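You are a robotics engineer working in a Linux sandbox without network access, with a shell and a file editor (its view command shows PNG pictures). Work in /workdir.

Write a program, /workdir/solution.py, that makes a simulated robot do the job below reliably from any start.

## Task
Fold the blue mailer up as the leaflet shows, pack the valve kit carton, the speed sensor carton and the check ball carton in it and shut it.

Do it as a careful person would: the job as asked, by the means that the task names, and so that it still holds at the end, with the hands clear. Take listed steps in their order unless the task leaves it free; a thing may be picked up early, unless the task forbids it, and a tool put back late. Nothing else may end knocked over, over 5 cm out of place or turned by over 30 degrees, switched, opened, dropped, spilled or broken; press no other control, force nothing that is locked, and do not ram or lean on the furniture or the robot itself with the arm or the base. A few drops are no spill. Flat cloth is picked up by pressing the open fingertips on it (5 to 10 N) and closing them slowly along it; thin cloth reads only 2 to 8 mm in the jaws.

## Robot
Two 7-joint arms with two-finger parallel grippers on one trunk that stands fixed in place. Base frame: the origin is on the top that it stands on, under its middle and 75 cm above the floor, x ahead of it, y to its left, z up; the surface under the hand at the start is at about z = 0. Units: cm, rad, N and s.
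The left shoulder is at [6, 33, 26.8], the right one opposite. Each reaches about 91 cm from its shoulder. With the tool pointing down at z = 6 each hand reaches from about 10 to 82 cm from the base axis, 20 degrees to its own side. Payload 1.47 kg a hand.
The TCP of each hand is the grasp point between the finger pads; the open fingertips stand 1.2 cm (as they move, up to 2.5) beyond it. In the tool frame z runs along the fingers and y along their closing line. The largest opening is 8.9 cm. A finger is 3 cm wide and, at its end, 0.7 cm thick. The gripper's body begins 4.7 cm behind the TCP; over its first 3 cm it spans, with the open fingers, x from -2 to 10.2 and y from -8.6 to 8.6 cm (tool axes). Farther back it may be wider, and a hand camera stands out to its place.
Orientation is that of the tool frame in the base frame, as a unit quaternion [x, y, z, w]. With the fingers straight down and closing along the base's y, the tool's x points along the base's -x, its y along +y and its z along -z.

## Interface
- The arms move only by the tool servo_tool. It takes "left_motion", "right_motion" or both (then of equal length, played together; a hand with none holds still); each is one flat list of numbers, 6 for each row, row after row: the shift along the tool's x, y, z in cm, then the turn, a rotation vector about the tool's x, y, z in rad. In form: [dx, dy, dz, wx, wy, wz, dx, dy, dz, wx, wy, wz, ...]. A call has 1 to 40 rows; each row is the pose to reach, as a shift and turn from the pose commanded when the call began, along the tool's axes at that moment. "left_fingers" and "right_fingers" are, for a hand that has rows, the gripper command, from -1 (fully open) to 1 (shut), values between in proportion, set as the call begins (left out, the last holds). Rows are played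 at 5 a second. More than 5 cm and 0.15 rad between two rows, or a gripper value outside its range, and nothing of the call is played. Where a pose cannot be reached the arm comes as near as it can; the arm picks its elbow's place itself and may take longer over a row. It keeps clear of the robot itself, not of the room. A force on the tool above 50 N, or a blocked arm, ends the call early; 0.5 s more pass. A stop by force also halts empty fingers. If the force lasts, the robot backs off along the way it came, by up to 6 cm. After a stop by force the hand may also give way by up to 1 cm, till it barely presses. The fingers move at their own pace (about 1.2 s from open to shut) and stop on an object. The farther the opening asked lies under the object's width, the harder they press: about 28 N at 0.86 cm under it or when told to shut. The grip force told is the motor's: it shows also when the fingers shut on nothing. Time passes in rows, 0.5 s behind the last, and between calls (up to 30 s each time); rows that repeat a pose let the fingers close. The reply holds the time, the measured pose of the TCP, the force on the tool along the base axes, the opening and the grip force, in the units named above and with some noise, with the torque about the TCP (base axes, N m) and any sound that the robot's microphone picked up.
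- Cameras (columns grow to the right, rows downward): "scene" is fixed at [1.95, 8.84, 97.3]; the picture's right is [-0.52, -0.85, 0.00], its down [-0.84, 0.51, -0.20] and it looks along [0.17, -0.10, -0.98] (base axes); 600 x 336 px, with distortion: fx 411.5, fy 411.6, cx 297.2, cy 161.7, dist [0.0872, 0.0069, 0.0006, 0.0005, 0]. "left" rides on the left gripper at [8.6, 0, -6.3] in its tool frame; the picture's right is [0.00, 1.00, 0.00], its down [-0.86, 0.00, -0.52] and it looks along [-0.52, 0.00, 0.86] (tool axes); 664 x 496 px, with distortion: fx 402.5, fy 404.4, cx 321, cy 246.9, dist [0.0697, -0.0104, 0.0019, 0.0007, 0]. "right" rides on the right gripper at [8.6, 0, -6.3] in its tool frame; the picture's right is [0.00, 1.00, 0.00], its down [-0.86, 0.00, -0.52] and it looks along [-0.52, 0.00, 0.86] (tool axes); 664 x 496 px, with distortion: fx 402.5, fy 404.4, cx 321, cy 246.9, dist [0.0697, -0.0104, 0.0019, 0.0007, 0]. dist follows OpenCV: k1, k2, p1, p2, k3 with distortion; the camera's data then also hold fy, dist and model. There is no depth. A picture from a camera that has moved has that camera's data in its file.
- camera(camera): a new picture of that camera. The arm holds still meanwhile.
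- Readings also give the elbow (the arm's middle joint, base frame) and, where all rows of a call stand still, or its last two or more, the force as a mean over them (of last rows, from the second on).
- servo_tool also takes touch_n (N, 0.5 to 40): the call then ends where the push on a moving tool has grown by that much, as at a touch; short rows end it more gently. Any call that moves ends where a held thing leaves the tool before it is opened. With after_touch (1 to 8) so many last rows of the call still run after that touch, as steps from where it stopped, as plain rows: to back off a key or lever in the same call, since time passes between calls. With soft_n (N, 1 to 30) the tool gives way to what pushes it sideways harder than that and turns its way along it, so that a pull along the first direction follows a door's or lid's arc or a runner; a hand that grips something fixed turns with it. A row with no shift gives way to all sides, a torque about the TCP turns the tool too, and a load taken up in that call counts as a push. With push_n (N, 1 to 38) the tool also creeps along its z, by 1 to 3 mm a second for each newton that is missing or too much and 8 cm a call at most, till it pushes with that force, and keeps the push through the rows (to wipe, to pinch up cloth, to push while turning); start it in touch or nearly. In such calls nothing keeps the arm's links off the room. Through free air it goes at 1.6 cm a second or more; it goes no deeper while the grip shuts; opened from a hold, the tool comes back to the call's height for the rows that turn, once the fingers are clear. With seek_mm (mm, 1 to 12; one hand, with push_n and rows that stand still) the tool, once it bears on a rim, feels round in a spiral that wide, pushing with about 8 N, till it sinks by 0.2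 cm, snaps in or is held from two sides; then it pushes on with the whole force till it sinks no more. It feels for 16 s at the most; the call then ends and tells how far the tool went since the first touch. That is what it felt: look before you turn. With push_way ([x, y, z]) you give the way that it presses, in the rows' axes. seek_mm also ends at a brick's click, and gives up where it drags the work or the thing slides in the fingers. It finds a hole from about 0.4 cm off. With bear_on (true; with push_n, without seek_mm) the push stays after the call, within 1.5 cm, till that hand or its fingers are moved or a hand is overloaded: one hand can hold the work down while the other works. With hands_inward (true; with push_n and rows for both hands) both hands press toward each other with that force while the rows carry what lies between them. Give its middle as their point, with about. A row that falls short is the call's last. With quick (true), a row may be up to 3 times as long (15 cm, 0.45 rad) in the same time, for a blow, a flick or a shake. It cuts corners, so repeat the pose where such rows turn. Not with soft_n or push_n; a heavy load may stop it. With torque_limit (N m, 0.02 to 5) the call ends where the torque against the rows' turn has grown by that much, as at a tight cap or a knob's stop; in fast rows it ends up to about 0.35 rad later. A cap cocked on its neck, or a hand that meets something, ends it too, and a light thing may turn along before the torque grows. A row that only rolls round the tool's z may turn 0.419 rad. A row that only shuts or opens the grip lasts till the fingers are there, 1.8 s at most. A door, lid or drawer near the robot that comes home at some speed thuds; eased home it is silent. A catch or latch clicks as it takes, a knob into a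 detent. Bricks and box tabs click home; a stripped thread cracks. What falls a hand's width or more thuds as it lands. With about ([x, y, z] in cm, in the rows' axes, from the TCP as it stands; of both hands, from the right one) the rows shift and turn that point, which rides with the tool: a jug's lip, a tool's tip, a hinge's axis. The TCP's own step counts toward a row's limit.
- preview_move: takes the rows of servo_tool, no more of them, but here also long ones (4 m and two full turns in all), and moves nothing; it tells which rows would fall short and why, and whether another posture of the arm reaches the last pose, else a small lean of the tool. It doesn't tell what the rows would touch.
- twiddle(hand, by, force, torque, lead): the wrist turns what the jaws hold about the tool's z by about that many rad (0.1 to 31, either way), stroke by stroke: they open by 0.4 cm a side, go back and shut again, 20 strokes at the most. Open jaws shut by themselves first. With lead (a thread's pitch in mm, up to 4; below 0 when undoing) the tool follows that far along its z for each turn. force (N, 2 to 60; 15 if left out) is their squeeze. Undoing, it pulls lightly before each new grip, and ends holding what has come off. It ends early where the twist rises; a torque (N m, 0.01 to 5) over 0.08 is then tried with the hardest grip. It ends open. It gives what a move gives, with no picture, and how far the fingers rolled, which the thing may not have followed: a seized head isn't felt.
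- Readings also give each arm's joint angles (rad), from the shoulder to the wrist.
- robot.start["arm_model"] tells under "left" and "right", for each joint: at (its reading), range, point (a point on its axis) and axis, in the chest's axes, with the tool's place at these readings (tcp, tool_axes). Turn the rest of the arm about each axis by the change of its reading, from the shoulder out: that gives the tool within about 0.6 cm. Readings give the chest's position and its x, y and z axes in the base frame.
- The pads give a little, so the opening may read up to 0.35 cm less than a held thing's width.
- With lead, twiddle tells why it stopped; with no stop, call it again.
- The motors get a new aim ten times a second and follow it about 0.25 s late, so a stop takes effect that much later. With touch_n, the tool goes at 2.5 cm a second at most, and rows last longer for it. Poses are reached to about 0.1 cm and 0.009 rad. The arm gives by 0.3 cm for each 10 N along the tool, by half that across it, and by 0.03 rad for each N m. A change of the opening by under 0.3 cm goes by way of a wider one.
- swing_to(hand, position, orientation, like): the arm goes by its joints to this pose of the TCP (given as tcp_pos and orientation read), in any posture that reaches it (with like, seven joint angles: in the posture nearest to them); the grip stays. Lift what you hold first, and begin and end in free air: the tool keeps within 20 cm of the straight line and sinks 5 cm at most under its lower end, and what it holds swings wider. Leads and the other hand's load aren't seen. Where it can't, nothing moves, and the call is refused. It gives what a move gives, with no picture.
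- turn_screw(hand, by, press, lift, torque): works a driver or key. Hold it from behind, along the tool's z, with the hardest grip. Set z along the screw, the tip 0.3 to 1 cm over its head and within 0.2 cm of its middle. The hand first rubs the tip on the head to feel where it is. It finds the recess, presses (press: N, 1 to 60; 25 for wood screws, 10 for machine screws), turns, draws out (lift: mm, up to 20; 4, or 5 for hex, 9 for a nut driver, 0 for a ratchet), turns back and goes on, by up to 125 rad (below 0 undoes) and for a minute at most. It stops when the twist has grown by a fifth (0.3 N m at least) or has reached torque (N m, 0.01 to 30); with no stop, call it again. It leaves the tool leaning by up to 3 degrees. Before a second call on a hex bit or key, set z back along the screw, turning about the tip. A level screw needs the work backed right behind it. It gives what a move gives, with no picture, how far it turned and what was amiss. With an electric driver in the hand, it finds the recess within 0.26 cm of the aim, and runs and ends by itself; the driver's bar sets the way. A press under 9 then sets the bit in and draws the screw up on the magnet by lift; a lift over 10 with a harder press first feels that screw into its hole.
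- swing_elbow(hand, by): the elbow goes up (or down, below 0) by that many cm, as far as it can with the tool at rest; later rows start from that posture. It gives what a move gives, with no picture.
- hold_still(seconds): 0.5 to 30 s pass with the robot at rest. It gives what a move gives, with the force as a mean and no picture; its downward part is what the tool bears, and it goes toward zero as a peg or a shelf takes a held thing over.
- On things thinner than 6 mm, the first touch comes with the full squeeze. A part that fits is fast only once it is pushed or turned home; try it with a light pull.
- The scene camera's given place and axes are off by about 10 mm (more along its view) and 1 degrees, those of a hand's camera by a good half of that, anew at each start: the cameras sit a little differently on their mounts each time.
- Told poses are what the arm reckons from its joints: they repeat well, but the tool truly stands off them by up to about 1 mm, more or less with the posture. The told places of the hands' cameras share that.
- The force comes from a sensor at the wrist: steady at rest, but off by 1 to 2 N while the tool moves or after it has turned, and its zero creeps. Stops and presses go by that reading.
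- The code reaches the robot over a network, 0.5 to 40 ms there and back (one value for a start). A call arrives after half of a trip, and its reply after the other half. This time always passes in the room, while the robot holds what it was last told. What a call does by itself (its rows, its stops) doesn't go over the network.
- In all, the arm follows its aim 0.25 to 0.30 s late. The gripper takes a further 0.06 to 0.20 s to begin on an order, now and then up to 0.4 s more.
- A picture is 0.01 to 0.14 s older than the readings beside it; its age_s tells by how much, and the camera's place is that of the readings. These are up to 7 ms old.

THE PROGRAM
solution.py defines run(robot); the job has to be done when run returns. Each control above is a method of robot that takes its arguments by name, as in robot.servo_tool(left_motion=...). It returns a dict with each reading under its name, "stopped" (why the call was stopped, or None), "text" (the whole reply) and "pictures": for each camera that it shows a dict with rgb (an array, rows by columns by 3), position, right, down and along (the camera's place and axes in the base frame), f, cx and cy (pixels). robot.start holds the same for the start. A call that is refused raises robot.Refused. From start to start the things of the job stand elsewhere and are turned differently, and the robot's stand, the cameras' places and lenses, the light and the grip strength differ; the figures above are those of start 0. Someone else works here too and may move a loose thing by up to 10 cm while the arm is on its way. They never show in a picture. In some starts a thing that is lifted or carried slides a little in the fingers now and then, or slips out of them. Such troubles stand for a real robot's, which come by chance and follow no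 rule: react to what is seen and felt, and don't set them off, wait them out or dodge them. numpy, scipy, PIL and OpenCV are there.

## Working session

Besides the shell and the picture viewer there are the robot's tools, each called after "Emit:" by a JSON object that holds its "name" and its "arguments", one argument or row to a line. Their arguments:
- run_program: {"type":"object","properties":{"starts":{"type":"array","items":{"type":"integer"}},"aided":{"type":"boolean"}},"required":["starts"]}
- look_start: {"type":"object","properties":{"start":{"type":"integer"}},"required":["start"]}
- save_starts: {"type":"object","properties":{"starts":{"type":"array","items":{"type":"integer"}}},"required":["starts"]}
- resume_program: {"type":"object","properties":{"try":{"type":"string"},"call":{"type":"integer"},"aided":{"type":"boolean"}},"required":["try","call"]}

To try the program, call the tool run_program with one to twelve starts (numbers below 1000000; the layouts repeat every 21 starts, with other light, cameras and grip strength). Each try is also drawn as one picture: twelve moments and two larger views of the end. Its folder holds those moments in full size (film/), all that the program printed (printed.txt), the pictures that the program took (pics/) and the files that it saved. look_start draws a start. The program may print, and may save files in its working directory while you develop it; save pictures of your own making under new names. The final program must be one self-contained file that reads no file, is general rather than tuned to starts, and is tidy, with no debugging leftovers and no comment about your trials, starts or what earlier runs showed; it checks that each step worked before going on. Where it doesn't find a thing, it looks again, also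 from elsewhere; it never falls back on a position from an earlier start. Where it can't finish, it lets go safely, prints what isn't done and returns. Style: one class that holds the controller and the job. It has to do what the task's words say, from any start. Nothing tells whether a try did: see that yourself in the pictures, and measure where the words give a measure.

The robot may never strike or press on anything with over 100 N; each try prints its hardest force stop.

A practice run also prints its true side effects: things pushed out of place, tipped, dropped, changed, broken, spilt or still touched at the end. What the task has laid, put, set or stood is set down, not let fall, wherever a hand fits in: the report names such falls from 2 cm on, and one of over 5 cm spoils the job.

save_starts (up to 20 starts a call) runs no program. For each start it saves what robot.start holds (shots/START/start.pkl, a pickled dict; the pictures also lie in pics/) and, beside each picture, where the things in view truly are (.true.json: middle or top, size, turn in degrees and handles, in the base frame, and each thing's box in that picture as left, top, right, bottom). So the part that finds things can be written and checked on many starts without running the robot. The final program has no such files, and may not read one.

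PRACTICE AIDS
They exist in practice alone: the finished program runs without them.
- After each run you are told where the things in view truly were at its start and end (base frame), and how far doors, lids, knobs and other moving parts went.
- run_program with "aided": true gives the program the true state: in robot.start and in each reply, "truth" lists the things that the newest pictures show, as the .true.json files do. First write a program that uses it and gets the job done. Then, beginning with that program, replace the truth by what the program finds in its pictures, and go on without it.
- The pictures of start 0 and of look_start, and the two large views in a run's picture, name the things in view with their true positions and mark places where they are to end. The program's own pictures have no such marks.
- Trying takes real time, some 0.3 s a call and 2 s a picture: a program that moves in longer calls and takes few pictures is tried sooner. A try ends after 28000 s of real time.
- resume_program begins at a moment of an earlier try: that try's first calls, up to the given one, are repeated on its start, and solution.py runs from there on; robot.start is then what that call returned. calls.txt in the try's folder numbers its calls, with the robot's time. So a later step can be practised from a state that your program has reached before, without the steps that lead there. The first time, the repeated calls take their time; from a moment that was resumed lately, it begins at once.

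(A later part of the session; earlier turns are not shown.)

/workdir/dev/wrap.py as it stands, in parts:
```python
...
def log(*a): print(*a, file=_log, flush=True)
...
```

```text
truly, at the start (base frame, cm): blue mailer middle [9.8, 15.1, 0.2], turned -91.0 degrees; valve kit carton middle [23.8, 34.3, 0.9], turned 75.0 degrees; speed sensor carton middle [31.3, -5.6, 0.9], turned -39.0 degrees; check ball carton middle [7.4, -19.0, 0.8], turned -4.0 degrees; leaflet middle [50.4, 18.6, 13.3], turned -90.0 degrees; blue mailer tuck flap middle [34.7, 14.7, 0.2], turned to 0.0 degrees (shut 90.0, open 0.0); blue mailer right lid wing middle [26.6, 4.3, 0.2], turned to 0.0 degrees (shut 90.0, open 0.0); blue mailer lid middle [26.7, 14.8, 0.2], turned to 0.0 degrees (shut 90.0, open 0.0); blue mailer left lid wing middle [26.9, 25.3, 0.2], turned to 0.0 degrees (shut 90.0, open 0.0); blue mailer right back ear middle [18.0, 3.6, 0.2], turned to -0.0 degrees (shut 90.0, open 0.0); blue mailer back wall middle [18.4, 14.9, 0.2], turned to -0.0 degrees (shut 90.0, open 0.0); blue mailer right outer wall middle [9.6, 2.6, 0.2], turned to 0.0 degrees (shut 90.0, open 0.0)
truly, at the end (base frame, cm): blue mailer middle [29.3, 4.8, 0.2], turned -89.0 degrees; valve kit carton middle [23.8, 34.3, 0.9], turned 75.0 degrees; blue mailer inside top [29.7, 4.8, 0.3], turned -89.0 degrees; speed sensor carton middle [33.0, -33.6, 0.9], turned -150.0 degrees; check ball carton middle [27.0, -38.1, 0.8], turned -60.0 degrees; blue mailer tuck flap middle [39.3, 5.0, 19.2], turned to 4.1 degrees (shut 90.0, open 0.0); blue mailer left lid wing middle [37.3, 15.5, 11.4], turned to 0.5 degrees (shut 90.0, open 0.0); blue mailer right lid wing middle [37.8, -5.6, 11.4],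 turned to 0.2 degrees (shut 90.0, open 0.0); blue mailer lid middle [37.6, 4.9, 11.4], turned to 0.5 degrees (shut 90.0, open 0.0); blue mailer right inner wall middle [29.7, -10.4, 5.2], turned to 61.3 degrees (shut 90.0, open 0.0); blue mailer left back ear middle [33.0, 14.4, 3.6], turned to 76.8 degrees (shut 90.0, open 0.0); blue mailer left front ear middle [25.4, 14.2, 3.6], turned to 77.5 degrees (shut 90.0, open 0.0); blue mailer right back ear middle [33.8, -5.4, 3.6], turned to 57.5 degrees (shut 90.0, open 0.0); blue mailer right front ear middle [25.7, -5.3, 3.5], turned to 65.5 degrees (shut 90.0, open 0.0); blue mailer back wall middle [35.5, 4.9, 3.2], turned to 75.6 degrees (shut 90.0, open 0.0); blue mailer front wall middle [23.3, 4.6, 3.2], turned to 78.4 degrees (shut 90.0, open 0.0)
truly, parts that move: blue mailer tuck flap turns from 90 (shut) to 0 (open) degrees: 0 at the start, 0 to 89.4 on the way, 4.1 at the end; blue mailer right lid wing turns from 90 (shut) to 0 (open) degrees: 0 at the start, 0 to 0.6 on the way, 0.2 at the end; blue mailer lid turns from 90 (shut) to 0 (open) degrees: 0 at the start, -0.2 to 4 on the way, 0.5 at the end; blue mailer left lid wing turns from 90 (shut) to 0 (open) degrees: 0 at the start, 0 to 0.9 on the way, 0.5 at the end; blue mailer right back ear turns from 90 (shut) to 0 (open) degrees: -0 at the start, -27.8 to 146.5 on the way, 57.5 at the end; blue mailer back wall turns from 90 (shut) to 0 (open) degrees: -0 at the start, -0 to 147.5 on the way, 75.6 at the end; blue mailer right outer wall turns from 90 (shut) to 0 (open) degrees: 0 at the start, 0 to 90.4 on the way, 14.3 at the end; blue mailer left outer wall turns from 90 (shut) to 0 (open) degrees: 0 at the start, 0 to 0.9 on the way, 0.6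 at the end
Stopped: the tabs of the right side wall did not click home. Not done: fold the right side wall, fold the left side wall, pack the valve kit carton, pack the speed sensor carton, pack the check ball carton, fold the wings and the flap, shut the lid.

start 60: the program ran to its end; ended at 747 s after 372 calls; force stops 0; side effects: none; picture: runs/071_start60/film.png
truly, at the start (base frame, cm): blue mailer middle [13.3, 14.3, 0.2], turned -108.0 degrees; valve kit carton middle [33.1, 47.9, 0.9], turned -45.0 degrees; blue mailer inside top [13.7, 14.2, 0.3], turned -108.0 degrees; speed sensor carton middle [26.8, -11.4, 0.9], turned 97.0 degrees; check ball carton middle [10.4, -14.6, 0.8], turned -129.0 degrees; leaflet middle [51.3, 18.5, 13.3], turned -92.0 degrees; blue mailer tuck flap middle [37.1, 6.7, 0.2], turned to 0.0 degrees (shut 90.0, open 0.0); blue mailer lid middle [29.4, 9.2, 0.2], turned to 0.0 degrees (shut 90.0, open 0.0); blue mailer left lid wing middle [32.7, 19.2, 0.2], turned to 0.0 degrees (shut 90.0, open 0.0); blue mailer right lid wing middle [26.2, -0.9, 0.2], turned to 0.0 degrees (shut 90.0, open 0.0); blue mailer back wall middle [21.5, 11.7, 0.2], turned to -0.0 degrees (shut 90.0, open 0.0); blue mailer left back ear middle [24.8, 22.6, 0.2], turned to -0.0 degrees (shut 90.0, open 0.0); blue mailer right back ear middle [17.8, 0.9, 0.2], turned to -0.0 degrees (shut 90.0, open 0.0); blue mailer left inner wall middle [19.2, 32.8, 0.2], turned to -0.0 degrees (shut 90.0, open 0.0); blue mailer left wall top middle [18.2, 29.6, 0.2], turned to -0.0 degrees (shut 90.0, open 0.0); blue mailer left outer wall middle [17.1, 26.2, 0.2], turned to 0.0 degrees (shut 90.0, open 0.0)
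truly, at the end (base frame, cm): blue mailer middle [24.6, -0.3, 0.2], turned -91.0 degrees; blue mailer left wall top middle [24.8, 8.7, 6.5], turned to 81.3 degrees (shut 90.0, open 0.0); blue mailer left lid wing middle [24.4, 7.5, 5.8], turned to 100.4 degrees (shut 90.0, open 0.0); blue mailer lid middle [24.9, -0.3, 8.0], turned to 72.0 degrees (shut 90.0, open 0.0); blue mailer tuck flap middle [19.7, -0.2, 6.8], turned to 102.9 degrees (shut 90.0, open 0.0); blue mailer left inner wall middle [24.8, 8.3, 3.5], turned to 97.9 degrees (shut 90.0, open 0.0); blue mailer left outer wall middle [24.8, 9.0, 3.3], turned to 89.6 degrees (shut 90.0, open 0.0); blue mailer right wall top middle [24.5, -9.3, 6.5], turned to 81.0 degrees (shut 90.0, open 0.0); blue mailer right lid wing middle [24.1, -8.0, 5.9], turned to 102.7 degrees (shut 90.0, open 0.0); blue mailer front wall middle [19.2, -0.2, 3.3], turned to 90.0 degrees (shut 90.0, open 0.0); blue mailer right outer wall middle [24.5, -9.7, 3.3], turned to 89.6 degrees (shut 90.0, open 0.0); blue mailer right inner wall middle [24.5, -9.0, 3.5], turned to 98.3 degrees (shut 90.0, open 0.0); blue mailer right front ear middle [21.5, -9.3, 3.2], turned to 89.5 degrees (shut 90.0, open 0.0); blue mailer back wall middle [30.0, -0.4, 3.3], turned to 90.7 degrees (shut 90.0, open 0.0); leaflet middle [51.3, 18.5, 13.3], turned -92.0 degrees
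truly, parts that move: blue mailer tuck flap turns from 90 (shut) to 0 (open) degrees: 0 at the start, 0 to 111.2 on the way, 102.9 at the end; blue mailer lid turns from 90 (shut) to 0 (open) degrees: 0 at the start, -1.1 to 79.7 on the way, 72 at the end; blue mailer left lid wing turns from 90 (shut) to 0 (open) degrees: 0 at the start, 0 to 172 on the way, 100.4 at the end; blue mailer right lid wing turns from 90 (shut) to 0 (open) degrees: 0 at the start, 0 to 172 on the way, 102.7 at the end; blue mailer back wall turns from 90 (shut) to 0 (open) degrees: -0 at the start, -0 to 147.4 on the way, 90.7 at the end; blue mailer left back ear turns from 90 (shut) to 0 (open) degrees: -0 at the start, -10.5 to 146.2 on the way, 89.5 at the end; blue mailer right back ear turns from 90 (shut) to 0 (open) degrees: -0 at the start, -27.8 to 146.8 on the way, 89.5 at the end; blue mailer left inner wall turns from 90 (shut) to 0 (open) degrees: -0 at the start, -0 to 109.3 on the way, 97.9 at the end

start 61: the program ran to its end; ended at 786 s after 425 calls; force stops 0; side effects: none; picture: runs/071_start61/film.png
truly, at the start (base frame, cm): blue mailer middle [6.1, 17.2, 0.2], turned -89.0 degrees; valve kit carton middle [27.5, 46.5, 0.9], turned -143.0 degrees; speed sensor carton middle [34.2, -10.1, 0.9], turned -81.0 degrees; check ball carton middle [16.0, -4.0, 0.8], turned 106.0 degrees; leaflet middle [51.0, 22.2, 13.3], turned -85.0 degrees; blue mailer tuck flap middle [31.0, 17.8, 0.2], turned to 0.0 degrees (shut 90.0, open 0.0); blue mailer right lid wing middle [23.3, 7.1, 0.2], turned to 0.0 degrees (shut 90.0, open 0.0); blue mailer lid middle [23.0, 17.6, 0.2], turned to 0.0 degrees (shut 90.0, open 0.0)
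truly, at the end (base frame, cm): blue mailer middle [24.7, -0.2, 0.2], turned -92.0 degrees; blue mailer left wall top middle [25.0, 8.8, 6.5], turned to 81.4 degrees (shut 90.0, open 0.0); blue mailer left lid wing middle [24.7, 7.6, 5.1], turned to 100.4 degrees (shut 90.0, open 0.0); blue mailer lid middle [24.8, -0.2, 7.3], turned to 79.0 degrees (shut 90.0, open 0.0); blue mailer left inner wall middle [25.0, 8.5, 3.5], turned to 97.9 degrees (shut 90.0, open 0.0); blue mailer left outer wall middle [25.0, 9.2, 3.3], turned to 89.6 degrees (shut 90.0, open 0.0); blue mailer right wall top middle [24.4, -9.2, 6.5], turned to 80.4 degrees (shut 90.0, open 0.0); blue mailer tuck flap middle [19.6, 0.0, 5.4], turned to 99.1 degrees (shut 90.0, open 0.0); blue mailer right lid wing middle [24.2, -7.7, 5.1], turned to 105.8 degrees (shut 90.0, open 0.0); blue mailer front wall middle [19.3, 0.0, 3.3], turned to 90.0 degrees (shut 90.0, open 0.0); blue mailer right outer wall middle [24.4, -9.5, 3.3], turned to 89.6 degrees (shut 90.0, open 0.0); blue mailer right inner wall middle [24.4, -8.8, 3.5], turned to 98.9 degrees (shut 90.0, open 0.0); blue mailer back wall middle [30.0, -0.4, 3.3], turned to 91.2 degrees (shut 90.0, open 0.0); leaflet middle [51.0, 22.2, 13.3], turned -85.0 degrees
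truly, parts that move: blue mailer tuck flap turns from 90 (shut) to 0 (open) degrees: 0 at the start, 0 to 112.8 on the way, 99.1 at the end; blue mailer right lid wing turns from 90 (shut) to 0 (open) degrees: 0 at the start, 0 to 172 on the way, 105.8 at the end; blue mailer lid turns from 90 (shut) to 0 (open) degrees: 0 at the start, -0.9 to 79.3 on the way, 79 at the end; blue mailer left outer wall turns from 90 (shut) to 0 (open) degrees: 0 at the start, 0 to 90.3 on the way, 89.6 at the end; blue mailer back wall turns from 90 (shut) to 0 (open) degrees: -0 at the start, -0.1 to 148.3 on the way, 91.2 at the end; blue mailer right back ear turns from 90 (shut) to 0 (open) degrees: -0 at the start, -29.4 to 147.4 on the way, 89.5 at the end; blue mailer right inner wall turns from 90 (shut) to 0 (open) degrees: -0 at the start, -0 to 110.2 on the way, 98.9 at the end; blue mailer left lid wing turns from 90 (shut) to 0 (open) degrees: 0 at the start, 0 to 172 on the way, 100.4 at the end
Stopped: the lid does not stay shut. Not done: shut the lid.

start 62: the program ran to its end; ended at 853 s after 452 calls; force stops 0; side effects: none; picture: runs/071_start62/film.png
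truly, at the start (base frame, cm): blue mailer middle [8.0, 16.7, 0.2], turned -98.0 degrees; valve kit carton middle [24.2, 47.5, 0.9], turned -54.0 degrees; blue mailer inside top [8.4, 16.7, 0.3], turned -98.0 degrees; speed sensor carton middle [34.9, -1.3, 0.9], turned 91.0 degrees; check ball carton middle [31.2, -11.4, 0.8], turned 122.0 degrees; leaflet middle [50.6, 16.9, 13.3], turned -83.0 degrees; blue mailer tuck flap middle [32.7, 13.4, 0.2], turned to 0.0 degrees (shut 90.0, open 0.0); blue mailer right lid wing middle [23.4, 4.0, 0.2], turned to 0.0 degrees (shut 90.0, open 0.0); blue mailer lid middle [24.8, 14.4, 0.2], turned to 0.0 degrees (shut 90.0, open 0.0); blue mailer right back ear middle [14.8, 4.3, 0.2], turned to -0.0 degrees (shut 90.0, open 0.0); blue mailer left lid wing middle [26.2, 24.9, 0.2], turned to 0.0 degrees (shut 90.0, open 0.0); blue mailer back wall middle [16.5, 15.6, 0.2], turned to -0.0 degrees (shut 90.0, open 0.0); blue mailer left inner wall middle [10.6, 36.0, 0.2], turned to -0.0 degrees (shut 90.0, open 0.0); blue mailer left back ear middle [17.9, 26.9, 0.2], turned to -0.0 degrees (shut 90.0, open 0.0)
truly, at the end (base frame, cm): blue mailer middle [24.7, -0.3, 0.2], turned -92.0 degrees; blue mailer right wall top middle [24.4, -9.3, 6.5], turned to 80.5 degrees (shut 90.0, open 0.0); blue mailer left wall top middle [25.0, 8.7, 6.5], turned to 80.7 degrees (shut 90.0, open 0.0); blue mailer right lid wing middle [24.2, -7.9, 5.2], turned to 104.2 degrees (shut 90.0, open 0.0); blue mailer left lid wing middle [24.7, 7.5, 5.1], turned to 100.4 degrees (shut 90.0, open 0.0); blue mailer lid middle [24.8, -0.3, 7.4], turned to 78.7 degrees (shut 90.0, open 0.0); blue mailer right inner wall middle [24.5, -8.9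, 3.5], turned to 98.8 degrees (shut 90.0, open 0.0); blue mailer right outer wall middle [24.4, -9.6, 3.3], turned to 89.6 degrees (shut 90.0, open 0.0); blue mailer left inner wall middle [25.0, 8.3, 3.5], turned to 98.6 degrees (shut 90.0, open 0.0); blue mailer left outer wall middle [25.0, 9.1, 3.3], turned to 89.6 degrees (shut 90.0, open 0.0); blue mailer tuck flap middle [19.7, -0.1, 5.5], turned to 99.2 degrees (shut 90.0, open 0.0); blue mailer front wall middle [19.3, -0.1, 3.3], turned to 89.8 degrees (shut 90.0, open 0.0); blue mailer back wall middle [30.1, -0.5, 3.3], turned to 91.2 degrees (shut 90.0, open 0.0); leaflet middle [50.6, 16.9, 13.3], turned -83.0 degrees
truly, parts that move: blue mailer tuck flap turns from 90 (shut) to 0 (open) degrees: 0 at the start, -0.2 to 112.9 on the way, 99.2 at the end; blue mailer right lid wing turns from 90 (shut) to 0 (open) degrees: 0 at the start, 0 to 172 on the way, 104.2 at the end; blue mailer lid turns from 90 (shut) to 0 (open) degrees: 0 at the start, -0.7 to 78.9 on the way, 78.7 at the end; blue mailer right back ear turns from 90 (shut) to 0 (open) degrees: -0 at the start, -29.2 to 146.9 on the way, 89.5 at the end; blue mailer left lid wing turns from 90 (shut) to 0 (open) degrees: 0 at the start, 0 to 172 on the way, 100.4 at the end; blue mailer back wall turns from 90 (shut) to 0 (open) degrees: -0 at the start, -0 to 148.2 on the way, 91.2 at the end; blue mailer left inner wall turns from 90 (shut) to 0 (open) degrees: -0 at the start, -0 to 110 on the way, 98.6 at the end; blue mailer left back ear turns from 90 (shut) to 0 (open) degrees: -0 at the start, -11.1 to 147.8 on the way, 89.5 at the end
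Stopped: there is nothing to hold down. Not done: shut the lid.

start 43: the program ran to its end; ended at 501 s after 240 calls; force stops 0; side effects: none; picture: runs/071_start43/film.png
truly, at the start (base frame, cm): blue mailer middle [12.8, 11.1, 0.2], turned -93.0 degrees; valve kit carton middle [35.3, 51.9, 0.9], turned -10.0 degrees; blue mailer inside top [13.2, 11.1, 0.3], turned -93.0 degrees; speed sensor carton middle [9.3, -19.6, 0.9], turned -83.0 degrees; check ball carton middle [17.1, -22.8, 0.8], turned -149.0 degrees; leaflet middle [51.4, 17.5, 13.3], turned -92.0 degrees; blue mailer tuck flap middle [37.7, 9.7, 0.2], turned to 0.0 degrees (shut 90.0, open 0.0); blue mailer right lid wing middle [29.1, -0.4, 0.2], turned to 0.0 degrees (shut 90.0, open 0.0); blue mailer lid middle [29.7, 10.1, 0.2], turned to 0.0 degrees (shut 90.0, open 0.0); blue mailer back wall middle [21.3, 10.6, 0.2], turned to -0.0 degrees (shut 90.0, open 0.0); blue mailer right back ear middle [20.5, -0.8, 0.2], turned to -0.0 degrees (shut 90.0, open 0.0); blue mailer left lid wing middle [30.3, 20.6, 0.2], turned to 0.0 degrees (shut 90.0, open 0.0); blue mailer left back ear middle [21.8, 22.0, 0.2], turned to -0.0 degrees (shut 90.0, open 0.0); blue mailer right outer wall middle [12.1, -1.4, 0.2], turned to 0.0 degrees (shut 90.0, open 0.0); blue mailer right wall top middle [11.9, -4.9, 0.2], turned to -0.0 degrees (shut 90.0, open 0.0); blue mailer right inner wall middle [11.7, -8.3, 0.2], turned to -0.0 degrees (shut 90.0, open 0.0)
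truly, at the end (base frame, cm): blue mailer middle [29.4, 4.8, 0.2], turned -89.0 degrees; valve kit carton middle [35.3, 51.9, 0.9], turned -10.0 degrees; blue mailer inside top [29.8, 4.8, 0.3], turned -89.0 degrees; check ball carton middle [34.3, -33.4, 0.8], turned -60.0 degrees; blue mailer tuck flap middle [36.5, 5.0, 19.6], turned to 4.4 degrees (shut 90.0, open 0.0); blue mailer left lid wing middle [35.7, 15.5, 11.7], turned to 0.2 degrees (shut 90.0, open 0.0); blue mailer right lid wing middle [36.2, -5.5, 11.7], turned to 0.5 degrees (shut 90.0, open 0.0); blue mailer lid middle [35.9, 5.0, 11.6], turned to 0.2 degrees (shut 90.0, open 0.0); blue mailer right inner wall middle [29.7, -9.7, 4.9], turned to 70.1 degrees (shut 90.0, open 0.0); blue mailer right front ear middle [25.8, -4.9, 3.6], turned to 74.2 degrees (shut 90.0, open 0.0); blue mailer left front ear middle [25.3, 14.2, 3.6], turned to 78.1 degrees (shut 90.0, open 0.0); blue mailer left back ear middle [32.5, 14.4, 3.4], turned to 76.3 degrees (shut 90.0, open 0.0); blue mailer right back ear middle [33.2, -5.0, 3.4], turned to 67.3 degrees (shut 90.0, open 0.0); blue mailer back wall middle [35.1, 5.0, 3.3], turned to 84.1 degrees (shut 90.0, open 0.0); blue mailer front wall middle [23.3, 4.6, 3.2], turned to 76.8 degrees (shut 90.0, open 0.0); blue mailer right wall top middle [29.8, -10.9, 1.9], turned to 34.0 degrees (shut 90.0, open 0.0)
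truly, parts that move: blue mailer tuck flap turns from 90 (shut) to 0 (open) degrees: 0 at the start, -0.1 to 89.2 on the way, 4.4 at the end; blue mailer right lid wing turns from 90 (shut) to 0 (open) degrees: 0 at the start, 0 to 1 on the way, 0.5 at the end; blue mailer lid turns from 90 (shut) to 0 (open) degrees: 0 at the start, -0.3 to 4.1 on the way, 0.2 at the end; blue mailer back wall turns from 90 (shut) to 0 (open) degrees: -0 at the start, -0.1 to 148.9 on the way, 84.1 at the end; blue mailer right back ear turns from 90 (shut) to 0 (open) degrees: -0 at the start, -32.3 to 146.1 on the way, 67.3 at the end; blue mailer left lid wing turns from 90 (shut) to 0 (open) degrees: 0 at the start, 0 to 0.7 on the way, 0.2 at the end; blue mailer left back ear turns from 90 (shut) to 0 (open) degrees: -0 at the start, -32.3 to 147.3 on the way, 76.3 at the end; blue mailer right outer wall turns from 90 (shut) to 0 (open) degrees: 0 at the start, -0.7 to 90.4 on the way, 13.7 at the end
Stopped: the tabs of the right side wall did not click home. Not done: fold the right side wall, fold the left side wall, pack the valve kit carton, pack the speed sensor carton, pack the check ball carton, fold the wings and the flap, shut the lid.

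start 46: the program ran to its end; ended at 761 s after 387 calls; force stops 0; side effects: none; picture: runs/071_start46/film.png
truly, at the start (base frame, cm): blue mailer middle [11.3, 15.6, 0.2], turned -97.0 degrees; valve kit carton middle [24.6, 45.2, 0.9], turned 72.0 degrees; blue mailer inside top [11.7, 15.5, 0.3], turned -97.0 degrees; speed sensor carton middle [13.0, -15.2, 0.9], turned -73.0 degrees; check ball carton middle [28.3, -10.8, 0.8], turned 61.0 degrees; leaflet middle [51.6, 21.7, 13.3], turned -91.0 degrees; blue mailer tuck flap middle [36.1, 12.6, 0.2], turned to 0.0 degrees (shut 90.0, open 0.0); blue mailer right lid wing middle [26.9, 3.1, 0.2], turned to 0.0 degrees (shut 90.0, open 0.0); blue mailer lid middle [28.1, 13.5, 0.2], turned to 0.0 degrees (shut 90.0, open 0.0); blue mailer left lid wing middle [29.4, 24.0, 0.2], turned to 0.0 degrees (shut 90.0, open 0.0); blue mailer left back ear middle [21.0, 25.9, 0.2], turned to -0.0 degrees (shut 90.0, open 0.0); blue mailer left inner wall middle [13.6, 34.8, 0.2], turned to -0.0 degrees (shut 90.0, open 0.0); blue mailer right back ear middle [18.3, 3.3, 0.2], turned to -0.0 degrees (shut 90.0, open 0.0); blue mailer back wall middle [19.8, 14.5, 0.2], turned to -0.0 degrees (shut 90.0, open 0.0); blue mailer left wall top middle [13.2, 31.4, 0.2], turned to -0.0 degrees (shut 90.0, open 0.0); blue mailer left outer wall middle [12.8, 28.0, 0.2], turned to 0.0 degrees (shut 90.0, open 0.0)
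truly, at the end (base frame, cm): blue mailer middle [24.5, -0.4, 0.2], turned -93.0 degrees; blue mailer right wall top middle [24.1, -9.4, 6.5], turned to 80.7 degrees (shut 90.0, open 0.0); blue mailer left wall top middle [25.0, 8.7, 6.5], turned to 81.7 degrees (shut 90.0, open 0.0); blue mailer right lid wing middle [23.9, -8.0, 5.2], turned to 103.9 degrees (shut 90.0, open 0.0); blue mailer left lid wing middle [24.6, 7.4, 5.1], turned to 100.7 degrees (shut 90.0, open 0.0); blue mailer lid middle [24.7, -0.4, 7.4], turned to 78.7 degrees (shut 90.0, open 0.0); blue mailer right inner wall middle [24.1, -9.0, 3.5], turned to 98.5 degrees (shut 90.0, open 0.0); blue mailer right outer wall middle [24.1, -9.7, 3.3], turned to 89.6 degrees (shut 90.0, open 0.0); blue mailer left inner wall middle [25.0, 8.3, 3.5], turned to 97.6 degrees (shut 90.0, open 0.0); blue mailer left outer wall middle [25.0, 9.0, 3.3], turned to 89.6 degrees (shut 90.0, open 0.0); blue mailer tuck flap middle [19.5, -0.1, 5.5], turned to 99.2 degrees (shut 90.0, open 0.0); blue mailer front wall middle [19.1, -0.1, 3.3], turned to 89.8 degrees (shut 90.0, open 0.0); blue mailer back wall middle [29.9, -0.6, 3.3], turned to 91.1 degrees (shut 90.0, open 0.0); leaflet middle [51.6, 21.7, 13.3], turned -91.0 degrees
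truly, parts that move: blue mailer tuck flap turns from 90 (shut) to 0 (open) degrees: 0 at the start, 0 to 112.9 on the way, 99.2 at the end; blue mailer right lid wing turns from 90 (shut) to 0 (open) degrees: 0 at the start, 0 to 172 on the way, 103.9 at the end; blue mailer lid turns from 90 (shut) to 0 (open) degrees: 0 at the start, -0.9 to 78.8 on the way, 78.7 at the end; blue mailer left lid wing turns from 90 (shut) to 0 (open) degrees: 0 at the start, 0 to 172 on the way, 100.7 at the end; blue mailer left back ear turns from 90 (shut) to 0 (open) degrees: -0 at the start, -10.9 to 146.8 on the way, 89.5 at the end; blue mailer left inner wall turns from 90 (shut) to 0 (open) degrees: -0 at the start, -0 to 108.9 on the way, 97.6 at the end; blue mailer right back ear turns from 90 (shut) to 0 (open) degrees: -0 at the start, -28.6 to 144.7 on the way, 89.5 at the end; blue mailer back wall turns from 90 (shut) to 0 (open) degrees: -0 at the start, -0 to 148.1 on the way, 91.1 at the end
Stopped: there is nothing to hold down. Not done: shut the lid.
```

```bash
cd /workdir
awk '/===== 14/,0' runs/071_start53/log.txt | sed -E 's/<[^ ]*//; s/stopped in row ([0-9]+) \((left|right) hand\): /STOP\1 /; s/ was asked.*as far along as//; s/\. +/ /g; s/\.\]/]/; s/ +/ /g; s/J\[.*//' | cut -c1-140 | head -34; grep -h "cartons" runs/071_start5[34]/log.txt | tail -n 20 | grep "z1\.[12]" | cut -c1-150; grep -o "[LR]wing[^,]*\|wing [^,]*" runs/06[135]*/printed.txt runs/06[135]*/log.txt 2>/dev/null | awk -F: '{printf "%s ", $2}' | cut -c1-600; grep -n "def .*wing" -A22 dev/lib0.py | head -60
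```

```text
===== 14 shut the lid call 377 t 766.0 15:31:09
 378 shut_lid:1295 r [ 0.03 -13.97 14.03] F [-0 -0 -0] g 6.03 
 ~ ([25.0, -0.2, 0.2], -91.0) flap 99, lid 4, Rwing 103, Lwing 100, back 90
 380 trace:297 r [ -0.06 -10.32 8.1 ] F [-0 -0 -0] g 6.03 
 381 hold_down:302 r [ -0.01 -10.33 6.37] F [ 0 -0 1] g 6.03 STOP13 TOUCH was asked; the commanded pose now lies on the row's line, as far a
 382 push:241 r [ 0.12 -10.23 6.29] F [-4 -3 16] g 6.12 
 383 shut_lid:1303 l [-0.93 -0.07 12.33] F [-1 -1 3] g 4.64 
 ~ ([25.0, -0.2, 0.2], -91.0) flap 103, Rwing 103, lid 36, Lwing 100, front 90
 385 shut_lid:1304 l [-1.02 -0.06 10.79] F [-2 -1 2] g 5.77 
 ~ ([25.0, -0.2, 0.2], -91.0) flap 107, Rwing 103, lid 42, Lwing 100, front 90
 387 shut_lid:1306 l [-0.9 -0.07 10.2 ] F [-2 0 4] g 5.83 
 ~ ([25.0, -0.2, 0.2], -91.0) flap 112, Rwing 103, lid 42, Lwing 100, front 90
 389 shut_lid:1307 l [-1.67 -0.08 7.99] F [0 0 2] g 5.89 
 ~ ([25.0, -0.2, 0.2], -91.0) flap 113, lid 60, Rwing 103, front 90, Lwing 100
 391 shut_lid:1308 l [-2.38 0.03 7.92] F [-0 1 -1] g 5.71 STOP5 the held thing left the tool; the commanded pose is now the measured one
 392 shut_lid:1308 l [-2.62 -0.1 7.74] F [2 1 7] g 5.8 ERR 0.4/1 
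 ~ ([25.1, -0.2, 0.2], -91.0) lid 79, Rwing 103, flap 99, front 90, Lwing 100
 ~ ([25.1, -0.2, 0.2], -91.0) lid 79, Rwing 103, flap 99, front 90, Lwing 100
 395 lift:244 l [-2.41 -0.11 7.63] F [-3 2 5] g 5.89 STOP5 TOUCH 
 ~ ([25.1, -0.2, 0.2], -91.0) lid 78, Rwing 104, flap 99, front 90, Lwing 100, back 91
 397 shut_lid:1311 l [-2.42 -0.15 9.33] F [0 0 0] g 5.68 STOP3 the held thing left the tool; the commanded pose is now the measured one
 398 shut_lid:1311 l [-2.48 1.9 19.5 ] F [0 0 0] g 5.68 
 ~ ([25.1, -0.2, 0.2], -91.0) Rwing 103, lid 78, flap 100, back 91, front 90
 ~ ([25.1, -0.2, 0.2], -91.0) Rwing 103, lid 78, flap 100, back 91, front 90
 401 shut_lid:1312 r [ -0.03 -10.65 7.8 ] F [ 0 -0 -0] g 5.92 STOP3 the held thing left the tool; the commanded pose is now the measured one
 402 shut_lid:1312 r [ -0.08 -21.97 17.39] F [0 0 0] g 5.92 
 ~ ([25.1, -0.2, 0.2], -91.0) lid 78, flap 100, Lwing 100, front 90, Rwing 103, back 91
 ~ ([25.1, -0.2, 0.2], -91.0) lid 78, flap 100, Lwing 100, front 90, Rwing 103, back 91
 405 look:554 l [-3.06 10.94 21.25] F [-0 -0 0] g 5.68 
* 406 locate OK [107 5] [25.17 -0.3 -1.26] err [ 0.08 -0.15] front 91?, back 92?, lid 88/78, flap 94/100, Lfe 90/90?, Lbe 90?, Lwing 101/100
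 407 grip:236 l [-2.98 11.14 21.44] F [ 0 0 -0] g 6.67 
 408 lift:244 l [-2.97 11.24 26.1 ] F [-0 0 -0] g 6.67 
 409 grip:236 r [ -0.26 -21.84 17.59] F [0 0 0] g 6.93 
 410 lift:244 r [ -0.23 -21.81 26.12] F [ 0 -0 0] g 6.93 
* 288 cartons valve [25.78  5.65] 0 m0.08 e0.3 z1.2
* 308 cartons valve [25.79  5.67] 0 m0.08 e0.3 z1.2 speed [25.77 -5.43] 1 m0.03 e0.4 z1.2
* 320 cartons valve [25.76  5.61] 1 m0.06 e0.3 z1.2 check [25.85  0.13] 1 m0.03 e0.3 z1.1 speed [25.76 -5.47] 2 m0.02 e0.4 z1.2
* 236 cartons valve [25.58  5.51] 1 m0.08 e0.4 z1.2
* 278 cartons valve [25.52  5.42] 0 m0.05 e0.3 z1.2 speed [25.64 -5.51] 1 m0.02 e0.5 z1.2
* 291 cartons valve [25.54  5.53] 1 m0.06 e0.4 z1.2 check [25.84  0.11] 1 m0.03 e0.3 z1.1 speed [25.65 -5.54] 2 m0.02 e0.5 z1.2
wing left [ 0.   -0.04  0.01] None [0.44 wing right [0.03 0.   0.  ] None [0.723 wing l tip [ 5.36  9.22 12.02] err [0.01 0.11 0.01] F [0.91 1.8  1.1 ] gap 5.08  Lwing 80 wing l tip [ 6.37  5.54 12.07] err [ 0.02 -0.02  0.07] F [0.19 0.8  0.5 ] gap 5.05  Lwing 140 Lwing 172 Lwing 91 wing left [ 0.02 -0.    0.01] None [0.433 wing right [ 0.03 -0.01  0.04] None [0.724 wing l tip [ 5.29  9.14 12.  ] err [-0.06  0.03 -0.01] F [1.2 1.8 1.3] gap 5.08  Lwing 82 wing l tip [ 6.27  5.57 12.01] err [-0.07  0.01  0.01] F [-0.2  0.7  1.3] gap 5.05  Lwing 141 Lwing 172 Lwing 91 wing r tip [ 5.34 -9.23 11.9
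78:    def swing(s, h, pose, like=None):
79-        p, R = pose
80-        kw = {} if like is None else {'like': [float(v) for v in like]}
81-        s.last = s.r.swing_to(hand=h, position=[float(v) for v in p], orientation=[float(v) for v in Rot.from_matrix(R).as_quat()], **kw); s.n += 1
82-        s.cmd[h] = s.pose(h)
83-        print(s.n, 'swing', h, s.cmd[h][0] - p, s.last['stopped'], s.last[h+'_joint angles'])
84-    def press(s, h, n, **kw):
85-        return s.play({h: [s.cmd[h]] * 8}, push_n=n, bear_on=True, push_way=[float(v) for v in s.cmd[h][1].T @ V(0, 0, -1)], tag='press', **kw)
86-    def fine(s):
87-        P = {'left lid wing': (16.78, 8.2), 'tuck flap': (22.16, 0), 'lid': (11.7, 0), 'back wall': (5.4, 0), 'right lid wing': (16.78, -8.2), 'left outer wall': (0, 9.3), 'right outer wall': (0, -9.3), 'front wall': (-5.4, 0),
88-             'left back ear': (8.62, 9), 'right back ear': (8.62, -9), 'left inner wall': (0, 16.32), 'right inner wall': (0, -16.32)}
89-        a = [(0, 0)]; q = [s.T['blue mailer']['centre'][:2]]
90-        for n in s.new:
91-            if n in P and abs(s.T[n]['pivot'][2] - .2) < .11 and np.linalg.norm(s.W([*P[n], 0])[:2] - s.T[n]['pivot'][:2]) < .5: a.append(P[n]); q.append(s.T[n]['pivot'][:2])
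92-        a = np.array(a) @ [1, 1j]; q = np.array(q) @ [1, 1j]
93-        if len(a) > 3:
94-            z = np.vdot(a - a.mean(), q - q.mean()); z /= abs(z); c = q.mean() - z * a.mean()
95-            s.c = V(c.real, c.imag, 0); s.yaw = np.degrees(np.angle(z)); s.M = rz(s.yaw)
96-    def home(s):
97-        s.go('left', (V(30, 22, 30), s.cmd['left'][1]), f=1)
98-        s.go('right', (V(30, -22, 30), s.cmd['right'][1]), f=1)
99-        s.swing('left', (V(30, 22, 28), tool(0)), like=[0.5, -0.5, 0, 2.3, 0, 1.3, 0])
100-        s.swing('right', (V(30, -22, 28), tool(0)), like=[0.5, -0.5, 0, 2.3, 0, 1.3, 0])
--
433:    def wing(s, h, H=6.5, g=5.):
434-        sg = 1 if h == 'left' else -1
435-        R = tool(90 * sg, 60, 90 * sg)
436-        def at(u, v, g=g): return s.tip([u + g / 2, sg * (v + .75), 12], R, (0, 0, tipz(g)))
437-        def arc(a, r=4.):
438-            t = np.radians(a); return at(H - r * np.sin(t) + .15 * np.cos(t) + .35 + .35 * np.clip(4 * np.cos(t), -1, 1), 8.2 + r * np.cos(t) + .15 * np.sin(t))
439-        s.go(h, s.tip([6, sg * 22, 16], tool(90 * sg)), at(H + 1.6, 16), at(H + 1.6, 12.2), f=fcmd(g)); s.J()
440-        s.go(h, *[arc(a) for a in range(0, 91, 10)], tag='wing'); s.guard()
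441-        s.go(h, *[arc(a) for a in range(100, 131, 10)], at(H - .15 - g / 2, 4.8), tag='wing'); s.guard(); s.J()
442-        s.play({h: [at(H - .15 - .3, 4.8, .6)] * 6}, {h: 1}, tag='pinch'); s.guard(); s.look(h)
443:    def unwing(s, h, H=6.5, g=5.):
444-        sg = 1 if h == 'left' else -1
445-        s.grip(h, fcmd(g), 4); s.by(h, [-.5, sg * 3, 0]); s.by(h, [-1, sg * 8, 0]); s.go(h, s.tip([0, sg * 22, 16], tool(90 * sg))); s.guard()
446-    def flap(s, h, H=(6.35, 16.9), top=115):
447-        sg = 1 if h == 'left' else -1
448-        R = tool(90 * sg)
449-        def arc(a, r=4.2):
450-            t = np.radians(a); return [H[0] - r * np.sin(t) + .15 * np.cos(t) + .7 * np.clip(4 * np.cos(t), -1, 1), 2 * sg, H[1] + r * np.cos(t) + .15 * np.sin(t)], R
451-        s.T_(h, ([-4, 8 * sg, 25], R), ([9, 2 * sg, 25], R), ([9, 2 * sg, 21], R), f=1, step=3)
452-        s.T_(h, *[arc(a) for a in np.linspace(0, top, 13)], tag='flap'); s.guard()
453-        s.T_(h, arc(90), arc(60), ([2, 2 * sg, 24], R)); s.guard()
454-    def shut(s, h, H=(5.99, 6.42)):
455-        sg = 1 if h == 'left' else -1
456-        def at(th, lam, g, psi=None, dA=None, back=0., up=0.):
457-            t, d = np.radians(th), np.radians(th - lam)
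458-            if dA is None: dA = g * np.sin(d) + (g * np.cos(d) - .3) * np.tan(np.radians(psi - 90)) - .15
459-            r = 10.46 - dA; R = tool(90 * sg, lam, 180); l = np.radians(lam)
460-            A = V(H[0] - r * np.sin(t) + .15 * np.cos(t) + back, 0, H[1] + r * np.cos(t) + .15 * np.sin(t) + up)
461-            return s.tip(A - g / 2 * V(np.cos(l), 0, np.sin(l)), R, (0, 0, tipz(g)))
462-        s.go(h, at(-3, 0, 4.2, 98, back=.6, up=6), f=fcmd(4.2)); s.go(h, at(-3, 0, 4.2, 98, back=.6), step=1, tag='on'); s.guard()
463-        s.go(h, *[at(a, 0, 4.2, 100) for a in range(0, 36, 5)], tag='lid'); s.guard()
464-        s.go(h, *[at(a, max(0, a - 45), 5.7, 105) for a in (35, 35, 40, 45, 50, 54)], f=fcmd(5.7), tag='lid'); s.guard()
465-        s.go(h, *[at(a, max(0, a - 45), 5.7, 105) for a in (57, 60, 63)], tag='lid'); s.guard()
```

```bash
cd /workdir && cat > dev/c <<'EOF'
#!/bin/bash
# dev/c run start step [width]: compact log of one step
awk -v k=$3 '$1=="====="{on=($2==k)} on' /workdir/runs/$1_start$2/log.txt | sed -E 's/<[^ ]*//; s/stopped in row ([0-9]+) \((left|right) hand\): /STOP\1 /; s/ was asked.*(as far along as|as far a|as far along a)//; s/; the commanded pose is now.*one//; s/the held thing left the tool/LEFT/; s/\. +/ /g; s/\.\]/]/; s/ +/ /g; s/ J\[[^]]*\]//; s/:[0-9]+ ([lr]) / \1 /; s/-0([] ])/0\1/g; s/\[ /[/g; s/ \]/]/g' | cut -c1-${4:-130}
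EOF
chmod +x dev/c; for s in 59 43; do dev/c 071 $s 8 175 | grep -v "travel\|look \|trace l" | sed -n '6,34p'; done; dev/c 071 55 8 175 | grep -v "travel\|look \|trace l" | sed -n '10,28p'; dev/c 071 55 9 | head -5
```

```text
 165 grip l [-5.39 5.92 2.57] F [0 0 1] g 0.29 
* 168 locate OK [96 3] [29.06 5.08 -0.08] err [0.07 0.01] front 90/90, back 74/74?, lid -2?, flap 5?, Lfe 76/77?, Lbe 76/76?, Rfe 80/78, Rbe 74, Router 17
 169 pivot l [-6.05 5.82 2.43] F [0 0 2] g 0.29 
 170 grip l [-6.05 5.85 2.39] F [0 0 0] g 3.0 
 171 let_go l [-7.57 5.88 11.36] F [0 0 0] g 3.0 
* 176 locate FAILED [70 1] [29.06 5.08 -0.08] err [0.17 -0.07] front 76/76, back 74?, lid -2/1?, flap 5/4?, Lfe 76/77?, Lbe 76/76?, Rfe 80, Rbe 74, Router 17
* 178 locate OK [105 0] [29.03 5.15 0.29] err [0.18 0.05] front 89, back 76?, lid -3/1?, flap 5/4?, Lfe 76/77?, Lbe 78/76, Rfe 80/78?, Rbe 74/74, Router 17/18?
 180 grip l [0.43 9.02 1.88] F [0 3 -1] g 0.32 
* 181 locate OK [81 13] [29.56 4.82 3.87] err [-0.06 -0.12] front 88/76, back 75/73?, lid -3/1?, flap 5?, Lfe 76/86?, Lbe 78/88?, Rfe 78, Rbe 74, Router 19
 182 plough_side r [0.04 -26.78 3.04] F [0 0 0] g 5.79 
 183 plough_side r [0 -13.01 11.74] F [-1 -1 0] g 5.76 
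 184 fold_first_side l [0.46 9.13 1.78] F [-4 5 15] g 0.36 ERR 0.6/1 
 185 tuck_side r [0.04 -7.83 7.21] F [0 0 2] g 5.79 
 186 tuck_side r [0.08 -7.16 4.63] F [0 -1 3] g 5.87 
 187 tuck_side r [0.04 -7.21 4.56] F [0 0 2] g 4.31 
 188 grip r [0.04 -7.24 4.52] F [-1 0 2] g 4.31 
 189 tuck_side r [0.15 -8.42 1.64] F [0 7 5] g 4.45 ERR 0.7/1 
 190 tuck_side r [0.28 -9.17 1.26] F [1 -4 6] g 1.44 
 191 grip r [0.3 -9.34 1.18] F [1 -5 6] g 1.04 ERR 0.4/2 
 192 grip r [0.41 -8.84 1.62] F [0 6 5] g 3.08 ERR 0.6/2 
 193 tuck_side r [0.04 -9.01 7.98] F [-1 -1 0] g 2.96 
 194 grip r [0.04 -9 8.02] F [0 0 0] g 0.0 
 195 trace r [0.01 -8.95 7.37] F [0 -1 0] g 0.0 
 196 lift r [0.03 -8.75 7.29] F [0 1 2] g 0.0 STOP5 TOUCH
 197 lift r [-0.06 -8.94 8.69] F [-1 0 0] g 0.0 
 198 trace r [0.04 -8.84 7.45] F [0 0 1] g 0.0 
 199 lift r [0.02 -8.43 7.33] F [0 0 2] g 0.0 STOP8 TOUCH
 200 lift r [0.04 -8.48 8.73] F [0 0 0] g 0.0 
 201 tuck_side r [-0.05 -7.71 8.51] F [0 0 0] g 4.28 
 168 grip l [-5.31 6.11 2.32] F [0 0 1] g 0.29 
* 171 locate OK [90 4] [29.08 4.98 -0.25] err [0.09 -0.12] front 91/90, back 75/74?, lid -2?, flap 5?, Lfe 77/78?, Lbe 75/76?, Rfe 82/80, Rbe 73, Router 17
 172 pivot l [-5.92 6.14 2.27] F [0 0 0] g 0.29 
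 173 grip l [-5.91 6.14 2.25] F [0 0 0] g 3.0 
 174 let_go l [-7.33 6.21 11.24] F [0 0 0] g 3.0 
* 179 locate FAILED [66 3] [29.08 4.98 -0.25] err [0.1 -0.15] front 77/77, back 75?, lid -2/0?, flap 5/4?, Lfe 77/78?, Lbe 75/76?, Rfe 82, Rbe 73, Router 17
* 181 locate OK [114 0] [29.06 5.14 0.25] err [0.1 0.04] front 90, back 76?, lid -2/0?, flap 5/4?, Lfe 77/78?, Lbe 78/76, Rfe 82/79?, Rbe 71/73, Router 17/18?
 183 grip l [0.31 8.72 2] F [0 1 0] g 0.32 
* 184 locate OK [82 13] [29.21 4.52 1.94] err [0 -0.15] front 90/77, back 75/74?, lid -2/0?, flap 5?, Lfe 77/88?, Lbe 78/88?, Rfe 81, Rbe 71?, Router 20
 185 plough_side r [-0.03 -26.71 3.08] F [1 0 0] g 5.79 
 186 plough_side r [-0.01 -12.98 11.8] F [1 -1 0] g 5.79 
 187 fold_first_side l [0.43 9.2 1.83] F [-4 3 13] g 0.32 ERR 0.4/1 
 188 tuck_side r [0.04 -7.83 7.26] F [2 0 3] g 5.83 
 189 tuck_side r [0 -7.22 4.59] F [1 0 2] g 5.83 
 190 tuck_side r [0.04 -7.24 4.54] F [1 -2 1] g 4.24 
 191 grip r [0.04 -7.21 4.55] F [1 -1 1] g 4.24 
 192 tuck_side r [0.14 -8.65 1.52] F [1 4 4] g 4.41 ERR 0.5/1 
 193 tuck_side r [0.13 -9.17 1.17] F [3 -2 3] g 0.97 
 194 grip r [0.15 -9.12 1.17] F [3 -2 2] g 0.97 
 195 grip r [0.15 -8.76 1.34] F [2 2 3] g 3.08 
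 196 tuck_side r [-0.07 -9.25 7.83] F [1 -1 0] g 3.0 
 197 grip r [-0.07 -9.25 7.87] F [1 0 0] g 0.0 
 198 trace r [-0.03 -8.89 7.42] F [1 -1 1] g 0.0 
 199 lift r [-0.03 -8.73 7.17] F [0 0 2] g 0.0 STOP7 TOUCH
 200 lift r [0.04 -8.94 8.64] F [0 0 0] g 0.0 
 201 trace r [-0.05 -8.89 7.43] F [0 0 0] g 0.0 
 202 lift r [-0.03 -8.31 7.13] F [0 0 3] g 0.0 STOP9 TOUCH
 203 lift r [-0.02 -8.34 8.58] F [0 0 0] g 0.0 
 204 tuck_side r [-0.05 -7.74 8.46] F [0 0 0] g 4.31 
 199 let_go l [-7.91 6.41 11.33] F [0 0 0] g 2.99 ERR 1.3/2 
* 204 locate OK [80 10] [29.34 5.06 0.05] err [0.04 0.16] front 81/76, back 75?, lid 10/13?, flap 5/1?, Lfe 81/77?, Lbe 76/73, Lwing 0/11?, Rfe 80?, Rbe 73?, Router 15?
 206 grip l [0.21 8.86 1.89] F [0 -1 2] g 0.35 
* 207 locate OK [86 1] [29.73 4.32 2.4] err [-0.07 -0.08] front 76/75?, back 74/73?, lid 9/13?, flap 5?, Lfe 81/83?, Lbe 76/84?, Lwing 0/11?, Rfe 80, Rbe 73?, Router 16
 208 plough_side r [-0.04 -26.91 2.3] F [0 0 1] g 5.77 
 209 plough_side r [0.03 -13 11.77] F [-1 -1 1] g 5.71 
 210 fold_first_side l [0.22 9.55 0.84] F [-2 2 10] g 0.32 ERR 0.4/1 
 211 tuck_side r [0.19 -7.87 7.33] F [1 -6 7] g 5.77 
 212 tuck_side r [0.51 -7.06 5.61] F [-3 -19 29] g 5.77 ERR 1.2/5 
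 213 tuck_side r [0.46 -7.09 5.42] F [-1 -17 23] g 4.32 ERR 1.0/5 
 214 grip r [0.47 -7.09 5.42] F [-1 -16 22] g 4.32 ERR 1.0/5 
 215 tuck_side r [0.03 -8.72 1.43] F [-1 5 4] g 4.41 
 216 tuck_side r [0.06 -8.84 1.52] F [0 1 8] g 2.03 ERR 0.4/1 
 217 grip r [0.05 -9.05 1.46] F [0 -2 10] g 0.93 
 218 grip r [0.02 -9.04 1.48] F [0 0 1] g 3.04 
 219 tuck_side r [-0.04 -8.99 7.74] F [-1 -1 0] g 3.04 
 220 grip r [-0.05 -8.99 7.78] F [-1 0 0] g 0.0 
 221 trace r [0.01 -8.82 7.39] F [-1 0 0] g 0.0 
 222 lift r [0.03 -8.73 6.84] F [-1 2 1] g 0.0 STOP8 TOUCH heard: click, click
===== 9 fold the left side wall call 223 t 462.3 15:24:43
 224 fold_second_side r [-0.03 -8.94 9] F [0 0 0] g 4.0 
 225 fold_second_side r [0.69 -8 4.92] F [-7 -10 40] g 4.0 ERR 2.2/5 
 226 grip r [0.9 -8.37 4.89] F [0 -4 5] g 0.99 STOP2 the force on the tool passed its limit at 50 N (the readings are from after t
!!!!! Trouble('STOP2 the force on the tool passed its limit at 50 N (the readings are from after the stop)') 
```

```bash
cd /workdir && for k in 9 10 11; do dev/c 071 57 $k | grep -v "grip " | if [ $k = 9 ]; then tail -4; else cut -c1-110; fi; done | head -48
```

```text
 229 let_go r [0.53 -9.09 12] F [0 0 0] g 2.96 
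 230 look r [-1.97 -1.91 13.98] F [0 0 0] g 2.96 
* 231 locate OK [116 4] [25.03 -0.11 0.12] err [0.1 -0.01] front 85/86, back 86/85?, lid -1/0?, flap 5/4?, Lfe 90?, Lbe 90?, Loute
 232 fold_second_side r [1.5 -21.97 16.95] F [1 0 0] g 2.96 
===== 10 pack the valve kit carton call 232 t 500.5 15:25:32
 233 travel r [4.83 -29.42 23.25] F [3 -2 0] g 2.96 
 234 travel r [4.94 -29.82 23.6] F [3 -1 -1] g 2.96 
 235 travel l [-4.11 42.91 12.76] F [0 0 0] g 6.15 
 236 travel l [-6.03 43.8 12.21] F [0 0 0] g 6.15 
* 237 cartons
 238 pick l [-6.86 47.73 16.27] F [0 0 0] g 6.15 
* 239 cartons valve [18.77 43.8] 101 m0.04 e0.2 z0.9
 240 pick l [-6.09 44.15 4.47] F [0 0 0] g 6.15 
 241 pick l [-6.13 44.08 1.23] F [0 0 0] g 6.15 
 243 transport l [9.63 35.08 1.87] F [0 0 -1] g 3.6 
 244 lift l [9.63 35.14 0.94] F [0 0 0] g 3.6 STOP6 TOUCH 
 246 lift l [9.61 35.13 3.49] F [0 0 0] g 4.44 
 247 lift l [9.52 35.2 12.51] F [0 0 0] g 4.44 
* 248 cartons
 249 travel l [9.5 35.08 11.77] F [0 0 0] g 6.23 
* 250 cartons
 251 pick l [7.49 38.56 15.74] F [0 0 0] g 6.23 
* 252 cartons valve [34.66 34.93] 119 m0.03 e0.1 z0.9
 253 pick l [9.59 35.04 3.93] F [0 0 0] g 6.23 
 254 pick l [9.66 35.02 0.83] F [0 0 0] g 6.23 
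 256 transport l [3.28 23.59 2.98] F [0 0 -1] g 3.6 
 257 transport l [0.31 2.43 2.97] F [0 0 0] g 3.6 
 258 lift l [0.37 2.51 0.72] F [0 0 0] g 3.6 STOP10 TOUCH
 260 lift l [0.37 2.56 3.35] F [0 0 0] g 4.44 
 261 trace l [0.38 -1.23 3.42] F [0 0 0] g 0.0 
 263 trace l [0.42 -1.21 0.94] F [0 0 0] g 0.0 
 264 trace l [0.35 2.4 0.92] F [0 0 0] g 0.0 
 265 nudge l [0.37 1.83 1.26] F [0 0 0] g 0.0 
 266 trace l [-2.01 1.21 13.07] F [0 0 0] g 0.0 
* 267 cartons
 268 pack l [1.46 21.98 17.08] F [0 0 0] g 0.0 
===== 11 pack the speed sensor carton call 268 t 574.8 15:26:59
 269 travel l [4.94 29.58 23.36] F [1 0 0] g 0.0 
 270 travel l [5.08 30.02 23.67] F [1 1 0] g 0.0 
 271 travel r [8.05 -33.39 11.84] F [1 -1 -1] g 6.44 
* 272 cartons speed [33.26 -33.42] 29 m0.01 e0.1 z0.9
 273 pick r [8.07 -33.29 4.09] F [1 -1 -1] g 6.44 
 274 pick r [8.09 -33.27 1.05] F [0 1 1] g 6.44 STOP7 TOUCH
 276 lift r [8.06 -33.29 11.05] F [0 0 0] g 6.44 
 277 travel r [8.22 -33.32 11.8] F [2 -1 0] g 6.44 
* 278 cartons check [27.16 -37.86] 30 m0.04 e0.2 z0.8 speed [35.65 -38.87] 31 m0.02 e0.1 z0.9
 279 travel r [10.53 -38.8 11.76] F [0 0 0] g 6.44 
* 280 cartons speed [35.69 -38.79] 30 m0.01 e0.0 z0.9
```

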